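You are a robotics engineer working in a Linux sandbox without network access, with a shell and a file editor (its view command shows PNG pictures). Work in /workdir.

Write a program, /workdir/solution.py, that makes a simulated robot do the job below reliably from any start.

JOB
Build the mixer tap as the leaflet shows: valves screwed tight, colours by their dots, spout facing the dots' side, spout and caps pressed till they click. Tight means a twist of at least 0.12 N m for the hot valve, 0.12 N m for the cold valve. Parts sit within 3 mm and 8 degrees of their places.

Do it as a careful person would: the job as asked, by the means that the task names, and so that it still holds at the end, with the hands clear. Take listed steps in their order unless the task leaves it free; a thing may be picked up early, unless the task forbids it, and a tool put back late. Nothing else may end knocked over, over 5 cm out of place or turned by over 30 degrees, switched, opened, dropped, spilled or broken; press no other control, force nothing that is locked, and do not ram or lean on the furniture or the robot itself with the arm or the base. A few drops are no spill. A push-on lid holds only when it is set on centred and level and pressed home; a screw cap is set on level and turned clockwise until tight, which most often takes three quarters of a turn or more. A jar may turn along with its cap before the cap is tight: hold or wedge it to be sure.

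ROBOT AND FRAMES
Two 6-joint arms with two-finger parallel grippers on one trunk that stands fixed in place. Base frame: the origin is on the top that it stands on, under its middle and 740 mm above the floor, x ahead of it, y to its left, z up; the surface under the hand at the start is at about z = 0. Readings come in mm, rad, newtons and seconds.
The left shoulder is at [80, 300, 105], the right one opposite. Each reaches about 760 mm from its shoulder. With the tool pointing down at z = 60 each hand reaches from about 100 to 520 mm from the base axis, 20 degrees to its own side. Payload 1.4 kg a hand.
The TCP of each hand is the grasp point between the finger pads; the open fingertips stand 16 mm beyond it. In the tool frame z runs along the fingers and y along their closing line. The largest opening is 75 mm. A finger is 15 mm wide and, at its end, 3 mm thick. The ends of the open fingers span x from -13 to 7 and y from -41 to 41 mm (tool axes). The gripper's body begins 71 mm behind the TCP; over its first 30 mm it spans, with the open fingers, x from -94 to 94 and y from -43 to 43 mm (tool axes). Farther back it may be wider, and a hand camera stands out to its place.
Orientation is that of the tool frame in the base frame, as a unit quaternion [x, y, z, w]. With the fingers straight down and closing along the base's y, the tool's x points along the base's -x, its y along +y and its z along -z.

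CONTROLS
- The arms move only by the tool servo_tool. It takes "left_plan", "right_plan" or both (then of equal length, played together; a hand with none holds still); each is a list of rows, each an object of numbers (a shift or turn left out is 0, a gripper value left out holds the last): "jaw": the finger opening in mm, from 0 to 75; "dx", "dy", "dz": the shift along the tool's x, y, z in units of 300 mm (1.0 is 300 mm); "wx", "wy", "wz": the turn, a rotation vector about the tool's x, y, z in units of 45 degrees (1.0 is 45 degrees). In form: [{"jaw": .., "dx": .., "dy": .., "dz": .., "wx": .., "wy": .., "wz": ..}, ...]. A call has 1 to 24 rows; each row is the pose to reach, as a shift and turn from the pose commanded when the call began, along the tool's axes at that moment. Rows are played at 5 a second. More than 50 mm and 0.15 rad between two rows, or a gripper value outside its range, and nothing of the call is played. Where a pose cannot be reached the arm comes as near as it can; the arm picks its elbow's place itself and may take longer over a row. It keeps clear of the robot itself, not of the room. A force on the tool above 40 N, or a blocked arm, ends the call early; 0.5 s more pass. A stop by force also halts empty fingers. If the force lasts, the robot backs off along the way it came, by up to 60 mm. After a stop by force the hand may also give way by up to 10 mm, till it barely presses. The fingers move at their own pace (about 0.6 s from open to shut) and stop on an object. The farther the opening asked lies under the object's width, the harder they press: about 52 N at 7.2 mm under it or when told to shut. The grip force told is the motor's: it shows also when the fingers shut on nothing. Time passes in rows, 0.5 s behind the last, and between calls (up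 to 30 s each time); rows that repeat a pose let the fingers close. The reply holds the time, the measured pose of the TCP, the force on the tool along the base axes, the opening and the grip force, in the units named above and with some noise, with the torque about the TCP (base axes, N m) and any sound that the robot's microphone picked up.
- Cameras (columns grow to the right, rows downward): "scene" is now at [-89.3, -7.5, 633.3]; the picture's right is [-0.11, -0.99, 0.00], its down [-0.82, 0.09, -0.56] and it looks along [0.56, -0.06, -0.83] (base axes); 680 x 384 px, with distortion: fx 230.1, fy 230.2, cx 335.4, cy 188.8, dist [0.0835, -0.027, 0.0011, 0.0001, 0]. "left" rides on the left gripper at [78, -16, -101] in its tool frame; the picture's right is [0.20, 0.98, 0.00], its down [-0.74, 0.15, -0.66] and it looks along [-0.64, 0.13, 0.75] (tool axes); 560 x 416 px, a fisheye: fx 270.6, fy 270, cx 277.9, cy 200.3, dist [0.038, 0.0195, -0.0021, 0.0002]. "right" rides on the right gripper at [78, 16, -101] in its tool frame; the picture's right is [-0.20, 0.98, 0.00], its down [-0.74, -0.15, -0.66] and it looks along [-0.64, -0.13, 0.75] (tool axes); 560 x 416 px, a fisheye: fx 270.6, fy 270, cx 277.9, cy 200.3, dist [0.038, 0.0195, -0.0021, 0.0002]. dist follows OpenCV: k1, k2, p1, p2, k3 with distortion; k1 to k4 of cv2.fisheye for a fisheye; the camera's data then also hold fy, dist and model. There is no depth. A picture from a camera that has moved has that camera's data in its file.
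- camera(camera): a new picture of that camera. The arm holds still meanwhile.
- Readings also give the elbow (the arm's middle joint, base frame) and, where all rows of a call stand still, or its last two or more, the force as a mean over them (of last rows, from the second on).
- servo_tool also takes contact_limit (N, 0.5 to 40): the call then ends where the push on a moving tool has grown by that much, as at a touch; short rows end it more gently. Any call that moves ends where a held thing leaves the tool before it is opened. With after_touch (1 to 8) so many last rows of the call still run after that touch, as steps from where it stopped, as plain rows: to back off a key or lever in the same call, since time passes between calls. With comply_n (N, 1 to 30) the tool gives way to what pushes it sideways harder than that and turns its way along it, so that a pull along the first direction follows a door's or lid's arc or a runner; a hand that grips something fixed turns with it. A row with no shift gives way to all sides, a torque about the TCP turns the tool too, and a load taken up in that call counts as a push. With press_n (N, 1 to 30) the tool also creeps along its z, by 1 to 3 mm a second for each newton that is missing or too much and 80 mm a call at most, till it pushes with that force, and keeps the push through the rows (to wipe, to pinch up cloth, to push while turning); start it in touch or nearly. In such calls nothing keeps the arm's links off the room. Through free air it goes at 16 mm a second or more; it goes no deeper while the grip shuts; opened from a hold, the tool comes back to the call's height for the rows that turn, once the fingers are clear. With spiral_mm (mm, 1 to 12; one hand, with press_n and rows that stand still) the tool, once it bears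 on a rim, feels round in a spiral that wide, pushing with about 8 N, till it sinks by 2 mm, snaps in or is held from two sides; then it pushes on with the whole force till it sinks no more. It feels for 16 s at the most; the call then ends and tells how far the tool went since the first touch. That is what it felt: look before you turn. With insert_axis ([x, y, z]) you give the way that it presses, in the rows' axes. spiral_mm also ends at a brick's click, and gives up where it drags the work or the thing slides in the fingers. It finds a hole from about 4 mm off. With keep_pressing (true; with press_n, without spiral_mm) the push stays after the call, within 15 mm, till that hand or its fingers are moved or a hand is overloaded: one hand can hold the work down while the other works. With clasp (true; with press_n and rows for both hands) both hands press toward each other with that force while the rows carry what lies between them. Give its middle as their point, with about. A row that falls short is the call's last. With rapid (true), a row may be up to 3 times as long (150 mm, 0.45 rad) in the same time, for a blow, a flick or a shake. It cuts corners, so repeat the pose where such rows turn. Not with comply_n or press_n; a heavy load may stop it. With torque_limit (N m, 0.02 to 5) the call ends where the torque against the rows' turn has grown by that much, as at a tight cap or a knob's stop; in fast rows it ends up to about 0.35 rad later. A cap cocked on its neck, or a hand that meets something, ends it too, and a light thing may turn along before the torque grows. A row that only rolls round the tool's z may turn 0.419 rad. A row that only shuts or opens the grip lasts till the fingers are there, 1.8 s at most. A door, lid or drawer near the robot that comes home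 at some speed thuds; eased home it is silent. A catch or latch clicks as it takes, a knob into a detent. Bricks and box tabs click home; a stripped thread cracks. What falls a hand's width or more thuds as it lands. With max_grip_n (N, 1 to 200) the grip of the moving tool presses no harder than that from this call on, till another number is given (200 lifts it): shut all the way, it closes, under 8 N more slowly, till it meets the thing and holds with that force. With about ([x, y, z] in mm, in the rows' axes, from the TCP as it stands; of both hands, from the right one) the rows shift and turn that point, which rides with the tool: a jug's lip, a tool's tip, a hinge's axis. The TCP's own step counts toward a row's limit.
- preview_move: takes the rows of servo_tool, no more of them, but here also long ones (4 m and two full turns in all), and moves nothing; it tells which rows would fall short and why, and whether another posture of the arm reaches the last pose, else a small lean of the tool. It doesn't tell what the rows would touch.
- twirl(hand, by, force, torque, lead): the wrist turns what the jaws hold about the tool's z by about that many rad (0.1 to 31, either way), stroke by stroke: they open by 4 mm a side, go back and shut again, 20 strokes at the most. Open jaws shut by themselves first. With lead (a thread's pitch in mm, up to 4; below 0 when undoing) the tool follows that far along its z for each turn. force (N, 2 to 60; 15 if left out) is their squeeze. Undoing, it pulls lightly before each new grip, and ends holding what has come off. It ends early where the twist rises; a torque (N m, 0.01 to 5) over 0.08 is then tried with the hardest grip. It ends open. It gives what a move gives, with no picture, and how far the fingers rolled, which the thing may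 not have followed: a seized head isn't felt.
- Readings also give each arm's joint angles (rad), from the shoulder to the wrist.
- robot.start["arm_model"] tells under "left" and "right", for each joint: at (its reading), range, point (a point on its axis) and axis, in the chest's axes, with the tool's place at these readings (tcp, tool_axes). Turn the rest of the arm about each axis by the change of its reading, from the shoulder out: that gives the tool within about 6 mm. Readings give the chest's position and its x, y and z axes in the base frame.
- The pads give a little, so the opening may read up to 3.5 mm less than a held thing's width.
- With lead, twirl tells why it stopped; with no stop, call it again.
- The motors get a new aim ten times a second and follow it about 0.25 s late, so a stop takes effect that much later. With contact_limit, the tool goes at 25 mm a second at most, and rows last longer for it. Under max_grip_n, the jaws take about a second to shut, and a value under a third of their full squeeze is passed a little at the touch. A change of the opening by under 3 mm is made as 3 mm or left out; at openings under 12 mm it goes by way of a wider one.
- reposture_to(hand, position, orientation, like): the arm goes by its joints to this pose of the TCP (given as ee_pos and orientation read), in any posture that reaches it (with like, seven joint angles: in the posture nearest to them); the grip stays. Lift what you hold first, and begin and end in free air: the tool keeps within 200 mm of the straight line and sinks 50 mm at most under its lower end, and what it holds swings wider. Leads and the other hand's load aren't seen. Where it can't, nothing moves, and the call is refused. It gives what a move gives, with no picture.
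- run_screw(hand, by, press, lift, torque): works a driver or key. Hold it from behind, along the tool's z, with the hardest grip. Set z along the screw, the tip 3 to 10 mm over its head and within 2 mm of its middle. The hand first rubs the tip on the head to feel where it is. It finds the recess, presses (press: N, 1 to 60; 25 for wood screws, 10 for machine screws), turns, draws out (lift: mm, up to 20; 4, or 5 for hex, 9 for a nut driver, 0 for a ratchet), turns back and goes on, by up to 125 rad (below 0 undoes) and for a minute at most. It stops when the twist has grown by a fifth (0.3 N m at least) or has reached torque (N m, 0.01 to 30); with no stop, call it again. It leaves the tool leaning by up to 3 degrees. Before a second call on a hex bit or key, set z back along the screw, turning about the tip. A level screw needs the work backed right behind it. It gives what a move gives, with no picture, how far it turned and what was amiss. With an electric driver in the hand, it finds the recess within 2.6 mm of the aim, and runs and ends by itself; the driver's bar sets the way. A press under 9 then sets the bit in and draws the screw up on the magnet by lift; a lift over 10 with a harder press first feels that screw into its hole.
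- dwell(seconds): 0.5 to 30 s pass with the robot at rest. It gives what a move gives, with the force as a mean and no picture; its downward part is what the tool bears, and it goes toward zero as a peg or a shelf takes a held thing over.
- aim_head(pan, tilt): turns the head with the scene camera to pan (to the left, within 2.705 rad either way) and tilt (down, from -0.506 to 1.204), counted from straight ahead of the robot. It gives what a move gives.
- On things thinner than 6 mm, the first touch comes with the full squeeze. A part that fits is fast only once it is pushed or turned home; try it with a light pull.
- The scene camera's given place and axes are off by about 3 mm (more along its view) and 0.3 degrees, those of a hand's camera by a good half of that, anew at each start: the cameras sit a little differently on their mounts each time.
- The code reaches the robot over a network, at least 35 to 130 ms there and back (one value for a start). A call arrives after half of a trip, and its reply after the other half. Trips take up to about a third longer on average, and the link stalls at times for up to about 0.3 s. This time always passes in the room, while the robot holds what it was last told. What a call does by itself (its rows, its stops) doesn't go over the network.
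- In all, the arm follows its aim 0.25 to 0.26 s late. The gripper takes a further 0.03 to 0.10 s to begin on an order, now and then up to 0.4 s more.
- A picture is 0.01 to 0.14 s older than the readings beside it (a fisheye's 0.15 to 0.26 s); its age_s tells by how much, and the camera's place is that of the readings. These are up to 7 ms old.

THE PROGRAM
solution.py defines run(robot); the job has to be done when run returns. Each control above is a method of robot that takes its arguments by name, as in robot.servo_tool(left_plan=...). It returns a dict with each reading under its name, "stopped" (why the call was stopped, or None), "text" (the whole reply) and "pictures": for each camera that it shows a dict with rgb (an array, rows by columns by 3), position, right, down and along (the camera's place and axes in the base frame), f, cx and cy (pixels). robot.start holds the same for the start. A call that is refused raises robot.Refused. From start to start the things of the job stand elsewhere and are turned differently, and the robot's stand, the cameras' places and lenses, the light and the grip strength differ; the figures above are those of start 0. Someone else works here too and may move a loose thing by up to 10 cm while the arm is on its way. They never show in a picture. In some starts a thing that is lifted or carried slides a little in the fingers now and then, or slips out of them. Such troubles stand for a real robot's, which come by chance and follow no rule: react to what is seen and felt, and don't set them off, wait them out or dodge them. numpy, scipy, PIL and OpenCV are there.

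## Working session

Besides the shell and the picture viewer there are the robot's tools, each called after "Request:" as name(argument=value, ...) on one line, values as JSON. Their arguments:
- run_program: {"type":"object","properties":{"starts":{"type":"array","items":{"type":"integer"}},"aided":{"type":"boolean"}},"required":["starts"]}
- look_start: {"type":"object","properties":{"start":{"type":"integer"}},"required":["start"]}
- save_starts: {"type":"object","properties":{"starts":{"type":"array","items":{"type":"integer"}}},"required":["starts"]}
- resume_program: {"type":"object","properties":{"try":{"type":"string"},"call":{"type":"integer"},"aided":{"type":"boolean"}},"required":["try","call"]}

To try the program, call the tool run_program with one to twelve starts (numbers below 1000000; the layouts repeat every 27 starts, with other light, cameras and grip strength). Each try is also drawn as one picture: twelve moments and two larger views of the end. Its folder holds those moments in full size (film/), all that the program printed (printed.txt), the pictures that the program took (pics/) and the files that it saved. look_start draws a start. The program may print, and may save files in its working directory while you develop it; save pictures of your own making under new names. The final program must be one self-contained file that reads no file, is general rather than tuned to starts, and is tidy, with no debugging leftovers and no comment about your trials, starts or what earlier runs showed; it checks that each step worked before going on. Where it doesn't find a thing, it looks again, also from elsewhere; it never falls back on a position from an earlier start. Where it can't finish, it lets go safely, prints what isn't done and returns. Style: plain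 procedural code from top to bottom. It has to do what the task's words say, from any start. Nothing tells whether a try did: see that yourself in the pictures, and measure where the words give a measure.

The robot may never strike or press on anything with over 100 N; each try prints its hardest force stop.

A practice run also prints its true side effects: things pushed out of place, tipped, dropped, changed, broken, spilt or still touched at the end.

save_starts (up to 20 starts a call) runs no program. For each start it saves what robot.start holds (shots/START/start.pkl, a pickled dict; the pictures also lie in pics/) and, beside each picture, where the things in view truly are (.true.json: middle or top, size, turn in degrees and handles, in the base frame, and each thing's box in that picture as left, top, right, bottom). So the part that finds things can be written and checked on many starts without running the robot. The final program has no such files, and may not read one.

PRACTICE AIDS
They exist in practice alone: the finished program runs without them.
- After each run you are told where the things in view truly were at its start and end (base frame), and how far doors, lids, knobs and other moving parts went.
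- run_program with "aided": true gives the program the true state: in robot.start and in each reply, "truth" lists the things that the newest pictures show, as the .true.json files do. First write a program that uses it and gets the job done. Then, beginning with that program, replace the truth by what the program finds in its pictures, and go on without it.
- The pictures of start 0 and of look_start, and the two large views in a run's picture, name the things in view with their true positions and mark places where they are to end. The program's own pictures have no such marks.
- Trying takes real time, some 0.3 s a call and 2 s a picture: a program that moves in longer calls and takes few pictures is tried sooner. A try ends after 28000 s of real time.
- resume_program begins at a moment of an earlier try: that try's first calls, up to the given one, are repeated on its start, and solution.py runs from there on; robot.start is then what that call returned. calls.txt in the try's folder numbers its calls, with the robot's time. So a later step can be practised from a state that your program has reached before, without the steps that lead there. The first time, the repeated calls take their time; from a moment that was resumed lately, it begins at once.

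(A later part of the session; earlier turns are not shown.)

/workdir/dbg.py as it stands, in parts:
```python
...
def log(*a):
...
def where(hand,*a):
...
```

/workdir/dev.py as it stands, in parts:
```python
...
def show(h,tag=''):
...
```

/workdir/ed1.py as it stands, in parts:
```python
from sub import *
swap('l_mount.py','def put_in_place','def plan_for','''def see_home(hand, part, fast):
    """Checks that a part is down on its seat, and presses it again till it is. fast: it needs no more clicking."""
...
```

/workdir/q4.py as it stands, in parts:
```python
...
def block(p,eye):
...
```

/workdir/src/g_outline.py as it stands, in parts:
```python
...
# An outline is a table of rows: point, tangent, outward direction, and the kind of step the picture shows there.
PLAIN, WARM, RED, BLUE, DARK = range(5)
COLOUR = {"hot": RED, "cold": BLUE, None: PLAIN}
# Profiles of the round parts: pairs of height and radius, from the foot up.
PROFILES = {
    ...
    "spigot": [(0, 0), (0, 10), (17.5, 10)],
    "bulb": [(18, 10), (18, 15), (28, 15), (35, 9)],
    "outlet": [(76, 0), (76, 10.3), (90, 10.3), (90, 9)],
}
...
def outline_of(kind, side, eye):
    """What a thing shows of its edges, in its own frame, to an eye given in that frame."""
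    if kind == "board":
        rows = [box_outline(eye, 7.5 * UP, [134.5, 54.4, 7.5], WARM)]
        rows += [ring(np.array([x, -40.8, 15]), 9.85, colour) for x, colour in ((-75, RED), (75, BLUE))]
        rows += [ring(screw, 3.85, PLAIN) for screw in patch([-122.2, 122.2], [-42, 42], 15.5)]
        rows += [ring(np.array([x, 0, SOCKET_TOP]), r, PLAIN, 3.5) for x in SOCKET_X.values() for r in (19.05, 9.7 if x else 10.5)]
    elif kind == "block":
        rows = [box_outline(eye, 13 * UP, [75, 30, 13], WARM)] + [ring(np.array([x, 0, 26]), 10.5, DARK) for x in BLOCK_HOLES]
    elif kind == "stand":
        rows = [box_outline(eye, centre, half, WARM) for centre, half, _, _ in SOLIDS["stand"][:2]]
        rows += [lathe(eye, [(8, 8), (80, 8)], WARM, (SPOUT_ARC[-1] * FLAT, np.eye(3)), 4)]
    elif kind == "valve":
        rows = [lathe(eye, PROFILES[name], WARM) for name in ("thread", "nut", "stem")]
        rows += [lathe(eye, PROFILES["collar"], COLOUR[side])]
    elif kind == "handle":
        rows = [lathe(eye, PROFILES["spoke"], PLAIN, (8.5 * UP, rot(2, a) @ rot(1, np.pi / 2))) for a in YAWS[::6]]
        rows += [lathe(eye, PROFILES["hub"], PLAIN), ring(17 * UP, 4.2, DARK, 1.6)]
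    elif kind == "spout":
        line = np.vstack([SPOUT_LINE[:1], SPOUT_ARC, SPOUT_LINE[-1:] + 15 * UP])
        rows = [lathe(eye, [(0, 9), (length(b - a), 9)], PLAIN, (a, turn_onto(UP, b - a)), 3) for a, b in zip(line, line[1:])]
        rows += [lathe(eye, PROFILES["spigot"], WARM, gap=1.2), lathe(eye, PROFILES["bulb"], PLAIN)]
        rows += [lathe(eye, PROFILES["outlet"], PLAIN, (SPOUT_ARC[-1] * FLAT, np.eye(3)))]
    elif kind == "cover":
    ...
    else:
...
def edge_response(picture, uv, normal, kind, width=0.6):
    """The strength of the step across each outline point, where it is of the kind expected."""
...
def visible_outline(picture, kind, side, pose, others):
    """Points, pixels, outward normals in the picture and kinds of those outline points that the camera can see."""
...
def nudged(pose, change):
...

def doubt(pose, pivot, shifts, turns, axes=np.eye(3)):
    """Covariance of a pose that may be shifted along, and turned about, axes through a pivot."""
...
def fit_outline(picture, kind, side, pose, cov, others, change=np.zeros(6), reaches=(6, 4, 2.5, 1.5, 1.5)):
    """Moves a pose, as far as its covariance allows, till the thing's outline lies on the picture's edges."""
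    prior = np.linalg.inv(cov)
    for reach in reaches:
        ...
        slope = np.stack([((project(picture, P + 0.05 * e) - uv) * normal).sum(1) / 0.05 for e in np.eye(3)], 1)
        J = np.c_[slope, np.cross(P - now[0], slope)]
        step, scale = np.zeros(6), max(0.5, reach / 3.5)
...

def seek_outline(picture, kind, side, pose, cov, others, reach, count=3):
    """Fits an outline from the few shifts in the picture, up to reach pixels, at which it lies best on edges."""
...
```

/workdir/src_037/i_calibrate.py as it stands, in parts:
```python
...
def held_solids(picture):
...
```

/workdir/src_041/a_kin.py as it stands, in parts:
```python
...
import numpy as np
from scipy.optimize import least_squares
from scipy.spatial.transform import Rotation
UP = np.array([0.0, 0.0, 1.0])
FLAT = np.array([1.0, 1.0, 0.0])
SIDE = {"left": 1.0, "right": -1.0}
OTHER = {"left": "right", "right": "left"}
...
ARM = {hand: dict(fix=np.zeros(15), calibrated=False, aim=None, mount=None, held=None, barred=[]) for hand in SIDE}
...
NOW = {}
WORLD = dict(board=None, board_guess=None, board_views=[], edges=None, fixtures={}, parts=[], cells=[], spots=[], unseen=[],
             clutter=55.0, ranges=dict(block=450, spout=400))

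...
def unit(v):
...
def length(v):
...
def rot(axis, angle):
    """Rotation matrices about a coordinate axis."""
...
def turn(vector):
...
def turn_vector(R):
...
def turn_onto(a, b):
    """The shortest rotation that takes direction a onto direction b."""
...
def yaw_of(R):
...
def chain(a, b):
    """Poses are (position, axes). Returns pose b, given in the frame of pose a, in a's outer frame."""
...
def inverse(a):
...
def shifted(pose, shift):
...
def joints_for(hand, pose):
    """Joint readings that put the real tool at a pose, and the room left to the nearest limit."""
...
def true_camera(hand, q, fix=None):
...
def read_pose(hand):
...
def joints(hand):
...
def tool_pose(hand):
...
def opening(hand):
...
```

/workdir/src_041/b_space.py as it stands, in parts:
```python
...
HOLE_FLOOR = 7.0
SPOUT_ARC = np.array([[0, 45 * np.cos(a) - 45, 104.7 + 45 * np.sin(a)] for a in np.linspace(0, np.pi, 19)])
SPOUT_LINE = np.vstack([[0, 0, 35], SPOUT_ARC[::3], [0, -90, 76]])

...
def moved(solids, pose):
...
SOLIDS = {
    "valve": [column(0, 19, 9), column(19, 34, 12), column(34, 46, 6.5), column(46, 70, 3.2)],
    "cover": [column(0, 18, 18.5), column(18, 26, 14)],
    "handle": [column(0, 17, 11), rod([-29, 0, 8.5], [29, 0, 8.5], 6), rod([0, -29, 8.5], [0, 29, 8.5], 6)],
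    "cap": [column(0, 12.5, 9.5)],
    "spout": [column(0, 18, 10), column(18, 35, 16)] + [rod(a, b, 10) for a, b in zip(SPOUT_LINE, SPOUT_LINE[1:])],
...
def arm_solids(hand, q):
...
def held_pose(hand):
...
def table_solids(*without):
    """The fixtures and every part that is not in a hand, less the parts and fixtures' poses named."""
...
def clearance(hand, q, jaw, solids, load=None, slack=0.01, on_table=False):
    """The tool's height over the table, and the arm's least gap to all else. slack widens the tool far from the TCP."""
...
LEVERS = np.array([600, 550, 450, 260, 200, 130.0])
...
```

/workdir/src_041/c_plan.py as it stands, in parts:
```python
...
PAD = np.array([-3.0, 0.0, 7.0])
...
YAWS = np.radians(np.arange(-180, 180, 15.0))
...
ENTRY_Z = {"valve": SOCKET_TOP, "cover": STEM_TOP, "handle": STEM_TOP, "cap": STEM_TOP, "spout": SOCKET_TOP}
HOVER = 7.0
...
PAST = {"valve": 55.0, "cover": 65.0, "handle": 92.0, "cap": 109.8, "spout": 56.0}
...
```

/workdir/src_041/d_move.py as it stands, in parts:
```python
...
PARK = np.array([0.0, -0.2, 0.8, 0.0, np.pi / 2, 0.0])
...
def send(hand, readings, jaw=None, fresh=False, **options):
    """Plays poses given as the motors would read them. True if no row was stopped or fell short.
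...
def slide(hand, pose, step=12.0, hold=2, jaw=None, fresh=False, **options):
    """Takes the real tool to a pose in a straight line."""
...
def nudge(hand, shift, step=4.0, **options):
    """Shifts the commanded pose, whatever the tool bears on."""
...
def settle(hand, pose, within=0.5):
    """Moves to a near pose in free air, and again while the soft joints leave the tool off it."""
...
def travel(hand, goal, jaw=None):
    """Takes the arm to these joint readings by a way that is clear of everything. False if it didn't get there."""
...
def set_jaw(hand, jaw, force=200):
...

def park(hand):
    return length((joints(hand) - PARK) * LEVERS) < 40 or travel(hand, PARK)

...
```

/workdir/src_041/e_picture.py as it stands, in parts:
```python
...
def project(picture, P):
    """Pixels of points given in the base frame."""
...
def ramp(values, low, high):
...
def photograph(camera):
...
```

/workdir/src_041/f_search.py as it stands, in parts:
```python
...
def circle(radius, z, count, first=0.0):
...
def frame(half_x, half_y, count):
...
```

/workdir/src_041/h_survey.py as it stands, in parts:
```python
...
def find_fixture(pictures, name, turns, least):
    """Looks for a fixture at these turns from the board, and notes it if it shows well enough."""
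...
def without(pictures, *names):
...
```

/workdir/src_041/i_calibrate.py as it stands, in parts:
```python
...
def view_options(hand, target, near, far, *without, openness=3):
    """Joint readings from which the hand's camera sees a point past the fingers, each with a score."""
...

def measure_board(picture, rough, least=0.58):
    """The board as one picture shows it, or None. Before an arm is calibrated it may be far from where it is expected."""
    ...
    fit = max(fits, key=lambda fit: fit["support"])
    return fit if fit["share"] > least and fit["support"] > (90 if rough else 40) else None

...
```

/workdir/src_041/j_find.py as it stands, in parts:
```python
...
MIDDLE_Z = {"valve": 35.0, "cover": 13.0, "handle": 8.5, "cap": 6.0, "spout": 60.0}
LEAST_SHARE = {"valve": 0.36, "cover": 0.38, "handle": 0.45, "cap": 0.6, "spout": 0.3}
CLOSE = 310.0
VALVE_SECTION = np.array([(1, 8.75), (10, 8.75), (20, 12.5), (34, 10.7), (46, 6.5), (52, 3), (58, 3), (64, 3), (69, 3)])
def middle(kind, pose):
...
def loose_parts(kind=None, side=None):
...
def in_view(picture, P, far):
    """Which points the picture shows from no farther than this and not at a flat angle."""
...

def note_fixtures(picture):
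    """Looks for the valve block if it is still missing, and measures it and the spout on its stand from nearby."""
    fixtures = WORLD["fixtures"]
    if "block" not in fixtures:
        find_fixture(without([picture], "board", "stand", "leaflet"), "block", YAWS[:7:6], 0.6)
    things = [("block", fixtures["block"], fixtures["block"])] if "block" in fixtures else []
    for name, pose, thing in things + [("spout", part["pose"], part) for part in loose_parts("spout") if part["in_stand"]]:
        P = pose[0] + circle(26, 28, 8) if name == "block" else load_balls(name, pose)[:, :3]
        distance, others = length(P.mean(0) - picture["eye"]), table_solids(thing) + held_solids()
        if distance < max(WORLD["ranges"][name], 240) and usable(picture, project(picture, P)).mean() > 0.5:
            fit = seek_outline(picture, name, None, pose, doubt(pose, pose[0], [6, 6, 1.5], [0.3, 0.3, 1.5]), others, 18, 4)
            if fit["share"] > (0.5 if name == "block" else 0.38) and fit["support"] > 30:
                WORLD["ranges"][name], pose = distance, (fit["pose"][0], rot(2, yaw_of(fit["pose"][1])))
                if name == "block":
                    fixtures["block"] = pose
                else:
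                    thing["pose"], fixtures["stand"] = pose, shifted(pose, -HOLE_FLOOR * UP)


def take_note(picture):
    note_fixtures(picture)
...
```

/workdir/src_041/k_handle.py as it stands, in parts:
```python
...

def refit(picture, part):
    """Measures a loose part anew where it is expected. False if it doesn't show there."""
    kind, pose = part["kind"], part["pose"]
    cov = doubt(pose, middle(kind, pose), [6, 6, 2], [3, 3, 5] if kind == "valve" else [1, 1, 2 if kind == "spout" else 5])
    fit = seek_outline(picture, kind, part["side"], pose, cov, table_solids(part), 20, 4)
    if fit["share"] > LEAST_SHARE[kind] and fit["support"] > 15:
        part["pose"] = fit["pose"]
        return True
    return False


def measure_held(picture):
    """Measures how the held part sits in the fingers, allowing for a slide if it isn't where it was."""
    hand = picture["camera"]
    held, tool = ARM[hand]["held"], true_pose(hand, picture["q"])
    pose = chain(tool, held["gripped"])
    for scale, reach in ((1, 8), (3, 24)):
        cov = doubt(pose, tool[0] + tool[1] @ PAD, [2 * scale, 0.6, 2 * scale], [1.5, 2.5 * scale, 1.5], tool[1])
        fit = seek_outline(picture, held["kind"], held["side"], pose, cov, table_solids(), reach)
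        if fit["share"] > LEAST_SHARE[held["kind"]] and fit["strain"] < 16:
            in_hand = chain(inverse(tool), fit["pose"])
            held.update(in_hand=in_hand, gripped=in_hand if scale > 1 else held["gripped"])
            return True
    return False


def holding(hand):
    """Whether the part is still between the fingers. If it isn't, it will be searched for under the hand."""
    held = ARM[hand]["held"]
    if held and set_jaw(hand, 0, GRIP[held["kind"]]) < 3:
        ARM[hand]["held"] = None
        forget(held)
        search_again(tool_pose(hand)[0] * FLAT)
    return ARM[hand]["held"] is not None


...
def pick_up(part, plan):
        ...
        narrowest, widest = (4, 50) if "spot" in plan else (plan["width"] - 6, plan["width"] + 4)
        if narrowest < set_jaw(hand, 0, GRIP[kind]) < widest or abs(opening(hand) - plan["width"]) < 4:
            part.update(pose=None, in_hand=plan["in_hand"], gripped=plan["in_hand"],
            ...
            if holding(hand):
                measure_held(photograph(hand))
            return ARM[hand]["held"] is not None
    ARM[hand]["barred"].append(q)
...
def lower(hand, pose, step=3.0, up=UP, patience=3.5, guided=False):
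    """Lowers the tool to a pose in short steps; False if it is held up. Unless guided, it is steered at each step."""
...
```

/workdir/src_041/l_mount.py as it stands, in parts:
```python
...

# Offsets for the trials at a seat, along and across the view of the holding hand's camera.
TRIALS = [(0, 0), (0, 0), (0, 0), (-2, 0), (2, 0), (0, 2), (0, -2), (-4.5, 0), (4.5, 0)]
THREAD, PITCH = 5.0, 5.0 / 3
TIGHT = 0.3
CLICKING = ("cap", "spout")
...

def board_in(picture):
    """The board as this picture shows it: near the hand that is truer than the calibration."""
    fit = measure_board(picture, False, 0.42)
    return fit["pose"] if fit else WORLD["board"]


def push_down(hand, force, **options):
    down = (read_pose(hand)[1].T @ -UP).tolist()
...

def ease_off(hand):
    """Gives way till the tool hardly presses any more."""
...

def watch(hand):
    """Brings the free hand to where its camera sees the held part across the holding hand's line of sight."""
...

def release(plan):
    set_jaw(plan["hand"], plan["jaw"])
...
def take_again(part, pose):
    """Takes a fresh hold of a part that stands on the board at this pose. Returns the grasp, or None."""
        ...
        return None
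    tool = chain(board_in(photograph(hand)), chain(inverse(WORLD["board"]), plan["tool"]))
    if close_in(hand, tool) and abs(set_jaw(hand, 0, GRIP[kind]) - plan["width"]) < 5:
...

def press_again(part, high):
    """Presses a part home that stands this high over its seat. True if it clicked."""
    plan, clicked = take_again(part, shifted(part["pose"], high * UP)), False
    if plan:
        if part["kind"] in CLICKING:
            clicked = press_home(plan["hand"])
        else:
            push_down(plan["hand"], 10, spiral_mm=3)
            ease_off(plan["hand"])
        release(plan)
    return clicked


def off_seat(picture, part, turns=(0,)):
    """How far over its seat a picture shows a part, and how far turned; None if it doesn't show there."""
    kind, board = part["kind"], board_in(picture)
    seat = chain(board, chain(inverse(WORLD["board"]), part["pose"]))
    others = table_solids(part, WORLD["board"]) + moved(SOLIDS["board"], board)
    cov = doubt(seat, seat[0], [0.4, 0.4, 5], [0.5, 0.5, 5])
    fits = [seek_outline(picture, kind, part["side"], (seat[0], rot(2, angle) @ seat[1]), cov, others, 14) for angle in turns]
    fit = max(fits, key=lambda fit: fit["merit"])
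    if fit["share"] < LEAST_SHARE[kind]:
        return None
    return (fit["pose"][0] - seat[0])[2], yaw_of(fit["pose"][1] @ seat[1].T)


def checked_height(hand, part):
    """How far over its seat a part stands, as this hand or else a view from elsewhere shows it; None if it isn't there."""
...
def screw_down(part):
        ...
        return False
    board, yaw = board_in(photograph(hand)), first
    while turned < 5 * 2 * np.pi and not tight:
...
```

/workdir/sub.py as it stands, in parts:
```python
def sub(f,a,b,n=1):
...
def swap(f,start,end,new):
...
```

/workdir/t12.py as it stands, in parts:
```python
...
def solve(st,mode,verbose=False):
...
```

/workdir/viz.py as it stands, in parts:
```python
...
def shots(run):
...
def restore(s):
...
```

```bash
cd /workdir && cat > ed.py <<'E'
from sub import *
sub('b_space.py','104.7 + 45','107 + 45')
sub('b_space.py','[0, -90, 76]])','[0, -90, 77]])')
sub('g_outline.py','[(18, 10), (18, 15), (28, 15), (35, 9)]','[(18, 10), (18, 15.9), (27, 15.9), (34.5, 9)]')
sub('g_outline.py','[(76, 0), (76, 10.3), (90, 10.3), (90, 9)]','[(77, 0), (77, 10.8), (94, 10.8), (94, 9)]')
sub('g_outline.py','SPOUT_LINE[-1:] + 15 * UP','SPOUT_LINE[-1:] + 18 * UP')
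swap('g_outline.py','def doubt(','def seek_outline(','''def carried(cov, arm):
    """A covariance of shifts and turns about one point, told about a point this far from it."""
    spread = np.block([[np.eye(3), -np.cross(np.eye(3), arm)], [np.zeros((3, 3)), np.eye(3)]])
    return spread @ cov @ spread.T


def doubt(pose, pivot, shifts, turns, axes=np.eye(3)):
    """Covariance of a pose that may be shifted along, and turned about, axes through a pivot. Turns in degrees."""
    spread = np.kron(np.eye(2), axes) * np.r_[np.broadcast_to(shifts, 3), np.radians(np.broadcast_to(turns, 3))]
    return carried(spread @ spread.T, pose[0] - pivot)


def fit_outline(picture, kind, side, pose, cov, others, change=np.zeros(6), reaches=(6, 4, 2.5, 1.5, 1.5)):
    """Moves a pose, as far as its covariance allows, till the thing's outline lies on the picture's edges.

    A seventh unknown lets all edges lie a little inside or outside the outline, as blur and gloss make them."""
    prior = np.linalg.inv(block_diag(cov, SWELL ** 2))
    for reach in reaches:
        now = nudged(pose, change)
        P, uv, normal, kinds = visible_outline(picture, kind, side, now, others)
        if len(P) < 8:
            return dict(pose=pose, support=0, share=0, strain=0, merit=-99)
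        steps, i = np.arange(-reach - 0.5, reach + 0.6, 0.25), np.arange(len(P))
        response = edge_response(picture, uv[:, None] + steps[:, None] * normal[:, None], normal[:, None], kinds[:, None])
        inner = response[:, 1:-1]
        peaks = inner * ((inner >= response[:, :-2]) & (inner > response[:, 2:]))
        j = (np.sqrt(peaks) * np.exp(-0.5 * (steps[1:-1] / reach) ** 2)).argmax(1)
        a, b, c = response[i, j], response[i, j + 1], response[i, j + 2]
        offset = steps[j + 1] + 0.125 * np.clip((a - c) / np.minimum(a - 2 * b + c, -1e-9), -1, 1)
        weight = ramp(peaks[i, j], 0.04, 0.19)
        slope = np.stack([((project(picture, P + 0.05 * e) - uv) * normal).sum(1) / 0.05 for e in np.eye(3)], 1)
        J = np.c_[slope, np.cross(P - now[0], slope), np.ones(len(P))]
        step, scale = np.zeros(7), max(0.5, reach / 3.5)
        for _ in range(6):
            w = 0.25 * weight / (1 + ((offset - J @ step) / scale) ** 2) ** 1.5 / scale ** 2
            info = J.T @ (J * w[:, None]) + prior
            step = np.linalg.solve(info, J.T @ (w * offset) - prior[:, :6] @ change)
        change = np.r_[change[:3] + step[:3], turn_vector(turn(step[3:6]) @ turn(change[3:]))]
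    support, strain = (weight * np.exp(-0.5 * ((offset - J @ step) / 0.7) ** 2)).sum(), change @ prior[:6, :6] @ change
    left = np.linalg.inv(info)[:6, :6]
    return dict(pose=nudged(pose, change), change=change, cov=left, info=np.linalg.inv(left) - prior[:6, :6], support=support,
                share=support / len(P), strain=strain, merit=support - 0.35 * len(P) - strain / 2, swell=step[6])


''')
sub('g_outline.py','PLAIN, WARM, RED','SWELL = 0.5\nPLAIN, WARM, RED')
sub('a_kin.py','from scipy.optimize','from scipy.linalg import block_diag\nfrom scipy.optimize')
E
python3 ed.py && cat > q24.py <<'E'
from viz import *
import off,re
from multiprocessing import Pool
def one(run):
    out=[]; S=shots(run); L=open('runs/%s/log.txt'%run).read().split('\n')
    for c in [int(l[:4]) for l in L if 'feed -> True' in l]:
        for s in [s for s in S if c-1<=s['call']<=c and 'feed' in s['tag']]:
            pic=restore(s); h=[h for h in SIDE if ARM[h]['held']][0]; held=ARM[h]['held']; kind=held['kind']
            if kind=='cover': continue
            f=measure_board(pic,False,.42)
            if not f: continue
            b=f['pose']; l=chain(inverse(WORLD['board']),held_pose(h)); x=round(l[0][0]/75)*75
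            pose=chain(b,(np.array([x,0,l[0][2]]),l[1])); u=unit(pose[0]-pic['eye']); uf=unit(u*FLAT); row=[]
            others=table_solids(WORLD['board'])+moved(SOLIDS['board'],b)
            for sw in (.01,.5):
                off.SWELL=sw
                fit=seek_outline(pic,kind,held['side'],pose,doubt(pose,pose[0],3,2),others,6)
                if fit['support']<8: break
                d=fit['pose'][0]-pose[0]; row+=[d@uf,d@np.cross(UP,uf),np.sqrt(uf@fit['cov'][:3,:3]@uf),fit['share']]
            else: out.append((kind,pic['camera']==h,run,s['call'],length(pose[0]-pic['eye']),fit['support'],fit['swell'],row))
    return out
if __name__=='__main__':
    runs=[r.split('/')[-1] for r in sorted(glob.glob('runs/041*')+glob.glob('runs/037*')+glob.glob('runs/040*'))]
    with Pool(2) as P: R=sum(P.map(one,runs),[])
    for kind in ('valve','handle','cap','spout'):
        for own in (True,False):
            r=[x for x in R if x[0]==kind and x[1]==own]
            if not r: continue
            A=np.array([x[7] for x in r]); print(kind,'own' if own else 'other',len(r),'dist %d support %d swell %.2f+-%.2f'%(np.mean([x[4] for x in r]),np.median([x[5] for x in r]),np.mean([x[6] for x in r]),np.std([x[6] for x in r])),'\n   mean',A.mean(0),'\n   std ',A.std(0),'min share',np.sort(A[:,7])[:4])
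E
time OMP_NUM_THREADS=1 python3 q24.py
```

```text
valve own 19 dist 159 support 41 swell 0.04+-0.16 
   mean [ 0.58 -0.07  0.79  0.56  0.54 -0.08  1.02  0.57] 
   std  [0.63 0.67 0.59 0.08 0.73 0.72 0.6  0.08] min share [0.47 0.48 0.49 0.49]
valve other 9 dist 225 support 18 swell 0.08+-0.16 
   mean [-0.15  0.22  2.24  0.74 -0.1   0.36  2.32  0.77] 
   std  [0.82 0.85 0.33 0.07 0.87 0.84 0.25 0.07] min share [0.67 0.69 0.74 0.74]
handle own 19 dist 144 support 77 swell 0.10+-0.12 
   mean [-0.02  0.19  0.9   0.61  0.43  0.19  1.23  0.62] 
   std  [0.82 0.33 0.12 0.06 0.79 0.32 0.16 0.07] min share [0.37 0.57 0.58 0.59]
handle other 4 dist 263 support 21 swell 0.00+-0.06 
   mean [-0.01  0.5   2.32  0.69 -0.    0.52  2.47  0.68] 
   std  [0.62 0.56 0.19 0.04 0.5  0.52 0.19 0.05] min share [0.61 0.68 0.71 0.74]
cap own 13 dist 147 support 16 swell 0.12+-0.10 
   mean [-1.29  0.08  2.    0.81 -1.1   0.05  2.17  0.82] 
   std  [0.91 0.63 0.51 0.1  0.83 0.63 0.49 0.09] min share [0.55 0.75 0.78 0.81]
cap other 3 dist 259 support 17 swell 0.11+-0.09 
   mean [-0.62 -0.35  2.67  0.82 -0.55 -0.32  2.7   0.82] 
   std  [0.17 0.25 0.09 0.05 0.14 0.25 0.07 0.03] min share [0.79 0.82 0.85]
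spout own 8 dist 141 support 52 swell 0.01+-0.12 
   mean [ 0.8  -0.5   1.36  0.58  0.94 -0.43  1.72  0.6 ] 
   std  [0.74 0.6  0.48 0.15 0.71 0.67 0.33 0.15] min share [0.29 0.43 0.56 0.66]
spout other 4 dist 291 support 82 swell 0.14+-0.19 
   mean [0.6  0.82 1.07 0.59 1.29 0.77 1.37 0.6 ] 
   std  [1.8  1.46 0.1  0.12 2.06 1.48 0.25 0.13] min share [0.38 0.66 0.67 0.71]
real	0m13.754s
user	0m24.108s
sys	0m0.514s
```

```bash
cd /workdir && cat > ed.py <<'E'
from sub import *
sub('g_outline.py','SWELL = 0.5\n','')
sub('a_kin.py','from scipy.linalg import block_diag\n','')
sub('g_outline.py','''edges.

    A seventh unknown lets all edges lie a little inside or outside the outline, as blur and gloss make them."""
    prior = np.linalg.inv(block_diag(cov, SWELL ** 2))''','''edges."""
    prior = np.linalg.inv(cov)''')
sub('g_outline.py',', slope), np.ones(len(P))]',', slope)]')
sub('g_outline.py','np.zeros(7)','np.zeros(6)')
swap('g_outline.py','            info = J.T @ (J * w','def seek_outline(','''            info = J.T @ (J * w[:, None])
            step = np.linalg.solve(info + prior, J.T @ (w * offset) - prior @ change)
        change = np.r_[change[:3] + step[:3], turn_vector(turn(step[3:]) @ turn(change[3:]))]
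    support, strain = (weight * np.exp(-0.5 * ((offset - J @ step) / 0.7) ** 2)).sum(), change @ prior @ change
    return dict(pose=nudged(pose, change), change=change, info=info, cov=np.linalg.inv(info + prior), support=support,
                share=support / len(P), strain=strain, merit=support - 0.35 * len(P) - strain / 2)


''')
s=open('src/g_outline.py').read().rstrip('\n')
s+='''


def refine(picture, kind, side, pose, cov, blur, others, reach):
    """A pose and its covariance, bettered by a picture whose own errors have the covariance blur. None if it doesn't show."""
    way = pose[0] - picture["eye"]
    blur = blur + doubt(pose, pose[0], length(way) / SHARPNESS, 0.3, turn_onto(UP, way))
    fit = seek_outline(picture, kind, side, pose, cov + blur, others, reach)
    if fit["share"] < LEAST_SHARE[kind] or fit["support"] < 8 or fit["strain"] > 16:
        return None
    gain = cov @ np.linalg.inv(cov + blur)
    return nudged(pose, gain @ fit["change"]), cov - gain @ (cov + blur - fit["cov"]) @ gain.T


'''
open('src/g_outline.py','w').write(s)
sub('g_outline.py','# Profiles of the round','''# The share of an outline that has to lie on edges, and the distance over the error across and along a view.
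LEAST_SHARE = {"valve": 0.36, "cover": 0.38, "handle": 0.45, "cap": 0.6, "spout": 0.36, "block": 0.5, "stand": 0.45}
SHARPNESS = np.array([700.0, 700.0, 100.0])
# Profiles of the round''')
sub('j_find.py','LEAST_SHARE = {"valve": 0.36, "cover": 0.38, "handle": 0.45, "cap": 0.6, "spout": 0.3}\n','')
swap('j_find.py','def note_fixtures(','def take_note(','''def note_fixtures(picture):
    """Looks for the valve block if it is still missing, and measures it and the spout's stand better."""
    fixtures, doubts = WORLD["fixtures"], WORLD["doubts"]
    if "block" not in fixtures:
        find_fixture(without([picture], "board", "stand", "leaflet"), "block", YAWS[:7:6], 0.6)
    for name, pose in [(name, fixtures[name]) for name in ("block", "stand") if name in fixtures]:
        cov = doubts.get(name, doubt(pose, pose[0], [7, 7, 0.01], [0.01, 0.01, 1.5]))
        if length(pose[0] - picture["eye"]) < 520 and in_view(picture, pose[0] + circle(26, 30, 8), 520).mean() > 0.5:
            blur = doubt(pose, picture["eye"], 1.5, 0.4)
            better = refine(picture, name, None, pose, cov, blur, table_solids(pose) + held_solids(), 16)
            if better:
                fixtures[name], doubts[name] = better
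    for part in loose_parts("spout"):
        if part["in_stand"]:
            part["pose"] = shifted(fixtures["stand"], HOLE_FLOOR * UP)


''')
sub('a_kin.py','clutter=55.0, ranges=dict(block=450, spout=400))','doubts={}, clutter=55.0)')
swap('k_handle.py','def refit(','def holding(','''def refit(picture, part):
    """Measures a loose part anew where it is expected. False if it doesn't show there."""
    kind, pose = part["kind"], part["pose"]
    cov = doubt(pose, middle(kind, pose), [6, 6, 2], [3, 3, 5] if kind == "valve" else [1, 1, 5])
    if kind == "spout":
        cov = doubt(pose, pose[0], [2, 2, 1], [0.5, 0.5, 1])
    fit = seek_outline(picture, kind, part["side"], pose, cov, table_solids(part), 8 if kind == "spout" else 20, 4)
    if fit["share"] > LEAST_SHARE[kind] and fit["support"] > 15 and (kind != "spout" or fit["strain"] < 12):
        part["pose"] = fit["pose"]
        return True
    return False


def grip_doubt(hand, slide, pivot):
    """Covariance of a held part that may have slid and pivoted between the pads by so much."""
    tool = tool_pose(hand)
    return doubt(held_pose(hand), tool[0] + tool[1] @ PAD, np.array([1, 0.25, 1]) * slide, np.array([0.4, 1, 0.4]) * pivot, tool[1])


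def measure_held(hand, picture, cov, blur=0, over=(np.zeros(3), np.eye(3))):
    """Corrects how the held part sits in the fingers, and returns the doubt left in that; None if it doesn't show.

    over: how the picture shows the surroundings shifted from where they are thought to be."""
    part, pose = ARM[hand]["held"], chain(over, held_pose(hand))
    for spread, reach in ((cov, 10), (cov + grip_doubt(hand, 6, 7), 26)):
        better = refine(picture, part["kind"], part["side"], pose, spread, blur, table_solids(), reach)
        if better:
            part["in_hand"] = chain(inverse(tool_pose(hand)), chain(inverse(over), better[0]))
            return better[1]
        if picture["camera"] != hand and part["kind"] != "spout":
            break
    return None


''')
sub('k_handle.py','''                measure_held(photograph(hand))
''','''                measure_held(hand, photograph(hand), grip_doubt(hand, 2, 3))
''')
sub('k_handle.py','''    measure_held(picture)
''','''    measure_held(hand, picture, grip_doubt(hand, 2, 3))
''')
sub('k_handle.py','''        if narrowest < set_jaw(''','''        if kind == "spout":
            narrowest, widest = plan["width"] - 1.8, plan["width"] + 1.8
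        if narrowest < set_jaw(''')
sub('k_handle.py',' < widest or abs(opening(hand) - plan["width"]) < 4:',' < widest or kind == "handle" and abs(opening(hand) - plan["width"]) < 4:')

swap('l_mount.py','# Offsets for the trials','THREAD, PITCH','''# Offsets for the trials at a seat, along and across the direction in which the held part's place is least sure.
TRIALS = [(0, 0), (0, 0), (0, 0), (-2, 0), (2, 0), (0, 2), (0, -2), (-4.5, 0), (4.5, 0)]
# The doubt in its place with which a part is tried.
SURE = {"valve": 0.9, "cover": 3.0, "handle": 1.2, "cap": 1.2, "spout": 0.7}
''')
swap('l_mount.py','def board_in(','def push_down(','''def board_in(picture):
    """The board as this picture shows it, and the doubt in that: near the hand it is truer than the calibration."""
    board, fit = WORLD["board"], measure_board(picture, False, 0.42, 15)
    return (fit["pose"], 2 * fit["cov"]) if fit else (board, doubt(board, picture["eye"], 2, 0.6))


''')
swap('l_mount.py','def watch(','def release(','''def least_sure(cov):
    """The largest level spread of a place, and its direction."""
    values, vectors = np.linalg.eigh(cov[..., :2, :2])
    return np.sqrt(values[..., 1]), vectors[..., 1]


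def watch(hand, point, merit):
    """Brings the free hand to a view of a point on the held part. merit rates the camera's places; zero won't do."""
    other = OTHER[hand]
    views = [view_options(other, point, near, far, openness=10) for near, far in ((140, 300), (300, 600))]
    q, score = (np.concatenate(values) for values in zip(*views))
    if not (ARM[other]["calibrated"] and len(q)):
        return False
    lowered, worth = moved(arm_solids(hand, joints(hand)), (-30 * UP, np.eye(3))), merit(true_camera(other, q)[0])
    score = np.where((worth > 0) & (clearance(other, q, 75, lowered)[:, 1] > 14), score + 8 * worth, -99)
    return any(score[k] > -50 and travel(other, q[k], 75) for k in np.argsort(-score)[:2])


def observe(hand, camera, board, cov):
    """Measures the held part against the board in a new picture. Returns the doubt left; None if it doesn't show."""
    picture = photograph(camera)
    seen, blur = board_in(picture)
    return measure_held(hand, picture, cov, carried(blur, held_pose(hand)[0] - seen[0]), chain(seen, inverse(board)))


def locate_held(hand, board, cov, views):
    """Measures the held part with both hands' cameras, and from up to so many new views while its place is in doubt."""
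    def merit(eyes):
        way = held_pose(hand)[0] - eyes
        along = way[:, :, None] * way[:, None]
        error = (length(way)[:, None, None] ** 2 * np.eye(3) - along) / 500 ** 2 + along / 60 ** 2
        after = least_sure(np.linalg.inv(np.linalg.inv(cov[:3, :3]) + np.linalg.inv(error)))[0]
        return np.maximum(0.85 - after / least_sure(cov)[0], 0)

    def looked(camera):
        left = observe(hand, camera, board, cov)
        return cov if left is None else left

    cov = looked(hand)
    if not is_parked(OTHER[hand]):
        cov = looked(OTHER[hand])
    for _ in range(views):
        if least_sure(cov)[0] < SURE[ARM[hand]["held"]["kind"]] or not watch(hand, held_pose(hand)[0] + 6 * UP, merit):
            break
        cov = looked(OTHER[hand])
    return cov


def feed(hand, seat):
    """Feeds the held part past the mouth of its seat, which is given in the board's frame. True if it shows there."""
    part, board = ARM[hand]["held"], WORLD["board"]
    kind, entry = part["kind"], ENTRY_Z[part["kind"]]

    def tool_at(z, aside=0):
        return chain(chain(board, (seat[0] * FLAT + z * UP, seat[1])), inverse(part["in_hand"])) if aside is 0 else shifted(tool_at(z), aside)

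    def stirred(cov, slide, pivot):
        return cov + grip_doubt(hand, slide, pivot) + doubt(seat, seat[0], slide / 2, 0.2)

    if not (reach(hand, tool_at(entry + HOVER + 3)) and holding(hand)):
        return False
    board, cov = board_in(photograph(hand))[0], np.zeros((6, 6))
    for trial, (along, across) in enumerate(TRIALS):
        for views in (2, 1, 0):
            cov = locate_held(hand, board, stirred(cov, 2.5, 3) if views == 2 and trial % 3 == 0 else stirred(cov, 0.4, 0.2), views)
            way = np.r_[least_sure(cov)[1], 0]
            aside = along * way + across * np.cross(UP, way)
            goal, tool = tool_at(entry + HOVER, aside), tool_pose(hand)
            if length(turn_vector(goal[1] @ tool[1].T)) > 0.17 or joints_for(hand, tool_at(seat[0][2]))[1] < 0:
                return False
            settle(hand, goal, 0.7)
            if length((goal[0] - tool[0]) * FLAT) < 2.5:
                break
        lower(hand, tool_at(entry - 1, aside), patience=4.5)
        if not lower(hand, tool_at(seat[0][2] - 2), 3, patience=6, guided=True) and kind == "valve" and trial > 1:
            push_down(hand, 10, spiral_mm=4)
        if clicked():
            return True
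        if not holding(hand):
            return False
        ease_off(hand)
        cov = locate_held(hand, board, stirred(cov, 1.5, 2), 0)
        foot = chain(inverse(board), held_pose(hand))[0]
        if foot[2] < PAST[kind] and length((foot - seat[0]) * FLAT) < 6:
            return True
        if abs(foot[2] - entry) < 6:
            gain = cov[2] / (cov[2, 2] + 0.5)
            part["in_hand"] = chain(inverse(tool_pose(hand)), nudged(held_pose(hand), gain * (entry + 0.3 - foot[2])))
            cov = cov - np.outer(gain, cov[2])
        nudge(hand, (entry + HOVER - foot[2]) * UP)
        settle(hand, shifted(tool_pose(hand), (entry + HOVER + 2 - held_pose(hand)[0][2]) * UP), 2)
    return False


def face_front(hand, seat):
    """Turns the spout, held loosely in its socket, till its outlet is straight ahead. Once it has clicked it can't be turned."""
    def merit(eyes):
        return np.maximum(length(np.cross(unit(outlet - eyes), seat[1][:, 0])) - 0.8, 0) * 3

    outlet, part = seat[0] + seat[1] @ SPOUT_LINE[-2], ARM[hand]["held"]
    for _ in range(4):
        picture = watch(hand, outlet, merit) and photograph(OTHER[hand])
        seen = picture and off_seat(picture, dict(part, pose=seat), 1.0, np.radians(np.arange(-12, 13, 3)))
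        if seen and abs(seen[1]) < np.radians(1.5):
            return
        if seen:
            back = rot(2, -seen[1])
            slide(hand, chain((seat[0] - back @ seat[0], back), tool_pose(hand)), fresh=True)


def clicked():
    return "snap" in NOW["heard"] or "click" in NOW["heard"]


def press_home(hand):
    """Pushes the held part down, harder step by step, till there is a click. Then takes the push off.

    The soft joints would turn the hand and send some of the push sideways; each step takes that out."""
    start, axes = read_pose(hand)
    for _ in range(30):
        force, (position, now) = np.array(NOW[hand + "_ft_force"]), read_pose(hand)
        if clicked() or length((position - start) * [2, 2, 1]) > 30:
            break
        aim = ARM[hand]["aim"] or (position, now)
        relief = unit(force * FLAT) * np.clip(0.6 * (length(force * FLAT) - 2), 0, 4)
        if not send(hand, [(aim[0] + relief - 2.5 * UP, turn(0.6 * turn_vector(axes @ now.T)) @ aim[1])] * 2):
            break
    ease_off(hand, axes)
    return clicked()


''')
sub('l_mount.py','''        return chain(chain(board, (seat[0] * FLAT + z * UP, seat[1])), inverse(part["in_hand"])) if aside is 0 else shifted(tool_at(z), aside)''',
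'''        return shifted(chain(chain(board, (seat[0] * FLAT + z * UP, seat[1])), inverse(part["in_hand"])), aside)''')
swap('l_mount.py','def ease_off(','def least_sure(','''def ease_off(hand, axes=None):
    """Gives way till the tool hardly presses any more, and keeps it turned to these axes."""
    for _ in range(14):
        force, now = np.array(NOW[hand + "_ft_force"]), read_pose(hand)
        if force[2] > 5 or length(force * FLAT) > 9:
            aim, back = ARM[hand]["aim"] or now, np.eye(3) if axes is None else turn(0.6 * turn_vector(axes @ now[1].T))
            send(hand, [(aim[0] + unit(force) * min(0.4 * length(force), 6), back @ aim[1])] * 2)


''')
sub('d_move.py','''def park(hand):
    return length((joints(hand) - PARK) * LEVERS) < 40 or travel(hand, PARK)''','''def is_parked(hand):
    return length((joints(hand) - PARK) * LEVERS) < 40


def park(hand):
    return is_parked(hand) or travel(hand, PARK)''')
sub('i_calibrate.py','def measure_board(picture, rough, least=0.58):','def measure_board(picture, rough, share=0.58, support=40):')
sub('i_calibrate.py','fit["share"] > least and fit["support"] > (90 if rough else 40)','fit["share"] > share and fit["support"] > (90 if rough else support)')
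sub('l_mount.py','chain(board_in(photograph(hand)), chain','chain(board_in(photograph(hand))[0], chain')
sub('l_mount.py','board, yaw = board_in(photograph(hand)), first','board, yaw = board_in(photograph(hand))[0], first')
swap('l_mount.py','def press_again(','def checked_height(','''def press_again(part, high):
    """Presses a part home that stands this high over its seat."""
    plan = take_again(part, shifted(part["pose"], high * UP))
    if plan:
        if part["kind"] in CLICKING:
            press_home(plan["hand"])
        else:
            push_down(plan["hand"], 10, spiral_mm=3)
            ease_off(plan["hand"])
        release(plan)


def off_seat(picture, part, high=5.0, turns=(0,)):
    """How far over its seat a picture shows a part, and how far turned; None if it doesn't show there."""
    kind, board = part["kind"], board_in(picture)[0]
    seat = chain(board, chain(inverse(WORLD["board"]), part["pose"]))
    others = table_solids(part, WORLD["board"]) + moved(SOLIDS["board"], board)
    cov = doubt(seat, seat[0], [0.4, 0.4, high], [0.6, 0.6, 5])
    fits = [seek_outline(picture, kind, part["side"], (seat[0], rot(2, angle) @ seat[1]), cov, others, 4 + 2 * high) for angle in turns]
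    fit = max(fits, key=lambda fit: fit["merit"])
    if fit["share"] < LEAST_SHARE[kind]:
        return None
    return (fit["pose"][0] - seat[0])[2], yaw_of(fit["pose"][1] @ seat[1].T)


''')
E
python3 ed.py; grep -n "def square_up" -A18 src/l_mount.py | head -5
```

```text
219:def square_up(part):
220-    """Looks at a mounted handle or spout, and turns it back if it doesn't stand square to the board.
221-
222-    The hand turns farther each time, since the joints' play takes up some of it."""
223-    foot, axes = part["pose"]
```

```bash
cd /workdir && cat src/f_search.py; grep -h "STOP.*torque" runs/041_start5/log.txt | head -2; grep -h SOUND runs/0[34]*/log.txt | sed 's/.*SOUND//' | sort | uniq -c
```

```text
# ------------------------------------------------------------------ coarse search by material

def patch(xs, ys, z):
    return np.stack(np.meshgrid(xs, ys, float(z)), -1).reshape(-1, 3)


def circle(radius, z, count, first=0.0):
    a = first + np.linspace(0, 2 * np.pi, count, endpoint=False)
    return np.c_[radius * np.cos(a), radius * np.sin(a), np.full(count, float(z))]


def frame(half_x, half_y, count):
    return np.vstack([patch(np.linspace(-half_x, half_x, count), [-half_y, half_y], 0),
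                      patch([-half_x, half_x], [-half_y / 2, half_y / 2], 0)])


def on_leaflet(xs, heights):
    return np.vstack([patch(xs, [-96.5 + 0.505 * z], z) for z in heights])


# Groups of (material, weight, points) about a thing's middle. A lying valve points its stem along x.
PATTERNS = {
    "board": [("wood", 0.4, np.vstack([patch([-128, -105, -45, -15, 15, 45, 105, 128], [-46], 15),
                                       patch(np.linspace(-128, 128, 6), [47], 15), patch([-126, 126], [-20, 20], 15)])),
              ("table", 0.3, frame(146, 66, 7)), ("red", 0.15, circle(3, 15, 3) + [-75, -41, 0]),
              ("blue", 0.15, circle(3, 15, 3) + [75, -41, 0])],
    "leaflet": [("paper", 0.5, on_leaflet(np.linspace(-202, 202, 11), [6])), ("paper", 0.15, on_leaflet([-204, 204], [50, 110, 170])),
                ("table", 0.25, patch(np.linspace(-200, 200, 9), [-104], 0)), ("table", 0.1, on_leaflet([-219, 219], [6, 30]))],
    "block": [("wood", 0.65, np.vstack([patch([-68, -40, -13, 13, 40, 68], [-23, 23], 26), patch([-66, 0, 66], [0], 26)])),
              ("table", 0.35, frame(89, 44, 5))],
    "stand": [("wood", 0.3, patch([-28, 0, 28], [-24, 24], 26)), ("wood", 0.2, patch([-14, 14], [-55, -75, -101], 7)),
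              ("wood", 0.1, np.array([[0, -90, 26], [0, -90, 50]])), ("table", -0.15, SPOUT_LINE[1:-1:2].round() + 7 * UP),
              ("table", 0.25, np.vstack([patch([-49, 49], [-15, 15], 0), patch([-32, 32], [-65, -100], 0), patch([0], [44, -120], 0)]))],
    "cover": [("dark", 0.45, circle(3.5, 26, 5)), ("dark", -0.25, circle(11, 24, 8)), ("table", -0.15, circle(11, 24, 8)),
              ("table", 0.15, circle(29, 10, 12))],
    "handle": [("metal", 0.6, np.vstack([circle(r, 10, 4) for r in (8, 15, 21, 25)])),
               ("table", 0.3, np.vstack([circle(r, 10, 4, np.pi / 4) for r in (23, 29)])), ("table", 0.1, circle(38, 10, 8))],
}
for side, colour in (("hot", "red"), ("cold", "blue")):
    PATTERNS[side + " cap"] = [(colour, 0.65, circle(4, 10, 5)), ("table", 0.35, circle(19, 6, 8))]
    PATTERNS[side + " valve"] = [
        ("brass", 0.35, np.vstack([patch([-26, -20], [-5, 0, 5], 14), patch([-13, -6], [-8, 0, 8], 13)])),
        (colour, 0.25, patch([4, 8], [-2, 2], 11)), (colour, 0.05, patch([-31], [-3, 3], 16)), ("brass", 0.1, patch([17, 24, 31], [0], 8)),
        ("brass", -0.25, np.vstack([patch([-27, -8], [-19, 19], 12), patch([8, 24], [-13, 13], 9), patch([-45], [0], 12)]))]
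SEARCH_TURNS = {"board": (360, 4), "handle": (90, 10), "hot valve": (360, 10), "cold valve": (360, 10)}


def cover_solids(picture, solids, grown=3.0):
    """The picture without the areas where these solids show."""
    picture = dict(picture, open=picture["open"].copy())
    for centre, half, R, radius in solids:
        corners = np.vstack([patch([-half[0], half[0]], [-half[1], half[1]], z) for z in (-half[2], half[2])])
        P = centre + (corners[:, None] + circle(radius, 0, 8)).reshape(-1, 3) @ R.T
        cover_up(picture, np.c_[P, np.full(len(P), grown)])
    return picture


def evidence(pictures, P, material):
    """From 1 where the points show this material to -1 where they don't; about 0 where no picture sees them."""
    total, seen = 0, 0
    for picture in pictures:
        uv = project(picture, P)
        known = usable(picture, uv)
        total, seen = total + known * (2 * sample(picture["stuff"][material], uv) - 1), seen + known
    return np.where(seen > 0, total / np.maximum(seen, 1), 0 if material == "table" else -0.3).astype(np.float32)


def on_table(P, margin):
    if WORLD["edges"] is None:
        return np.ones(P.shape[:-1], bool)
    xy = ((P - WORLD["board"][0]) @ WORLD["board"][1])[..., :2]
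    return ((xy > WORLD["edges"][0] + margin) & (xy < WORLD["edges"][1] - margin)).all(-1)


def table_edge(pictures, outward):
    """How far from the board the table's colour ends in one of the board's directions."""
    origin, axes = WORLD["board"]
    distances = np.arange(150, 900, 6.0)
    P = origin + (distances[:, None, None] * outward + np.arange(-330, 450, 10.0)[:, None] * np.abs(outward[[1, 0, 2]])) @ axes.T
    votes = 0
    for picture in pictures:
        uv = project(picture, P)
        bare = sample(cv2.blur(picture["warm"], (5, 5)), uv) < 0.022
        votes = votes + (usable(picture, uv) * np.where(bare, 1, -1)).sum(1)
    return distances[np.argmax(np.cumsum(votes + 0.01))] + 3


def locate(pictures, name, centre, extent, step, yaws=None, count=1):
    """The best places of a pattern within a square of the table, as pairs of score and pose."""
    pattern = PATTERNS[name]
    yaws = np.radians(np.arange(0, *SEARCH_TURNS.get(name, (1, 1)))) if yaws is None else yaws
    inner = int(extent / step)
    pad = int(max(length(points[:, :2]).max() for _, _, points in pattern) / step) + 2
    ticks = np.arange(-inner - pad, inner + pad + 1) * step
    grid = np.stack(np.meshgrid(centre[0] + ticks, centre[1] + ticks, 0, indexing="ij"), -1)[:, :, 0]
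    layers = {(material, z) for material, _, points in pattern for z in points[:, 2]}
    maps = {(material, z): evidence(pictures, grid + z * UP, material) for material, z in layers}
    size = 2 * inner + 1
    best, best_yaw = np.full((size, size), -9, np.float32), np.zeros((size, size))
    for yaw in yaws:
        score = np.zeros((size, size), np.float32)
        for material, weight, points in pattern:
            cells = np.round((points @ rot(2, yaw).T)[:, :2] / step).astype(int) + pad
            score += weight / len(points) * sum(maps[material, z][i:i + size, j:j + size] for (i, j), z in zip(cells, points[:, 2]))
        best_yaw[score > best] = yaw
        best = np.maximum(best, score)
    best, found = cv2.GaussianBlur(best, (0, 0), 0.7), []
    best[~on_table(grid[pad:-pad, pad:-pad], 10)] = -9
    for _ in range(count):
        i, j = np.unravel_index(best.argmax(), best.shape)
        found.append((float(best[i, j]), (grid[i + pad, j + pad], rot(2, best_yaw[i, j]))))
        cv2.circle(best, (int(j), int(i)), int(20 / step), -9, -1)
    return found


 207     STOP stopped in row 23 (left hand): the torque grew by the amount asked; the commanded pose is now the measured one 
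 208     STOP stopped in row 2 (left hand): the torque grew by the amount asked; the commanded pose is now the measured one 
      1  heard: pop
     31  heard: snap
      1  heard: thud, thud
```

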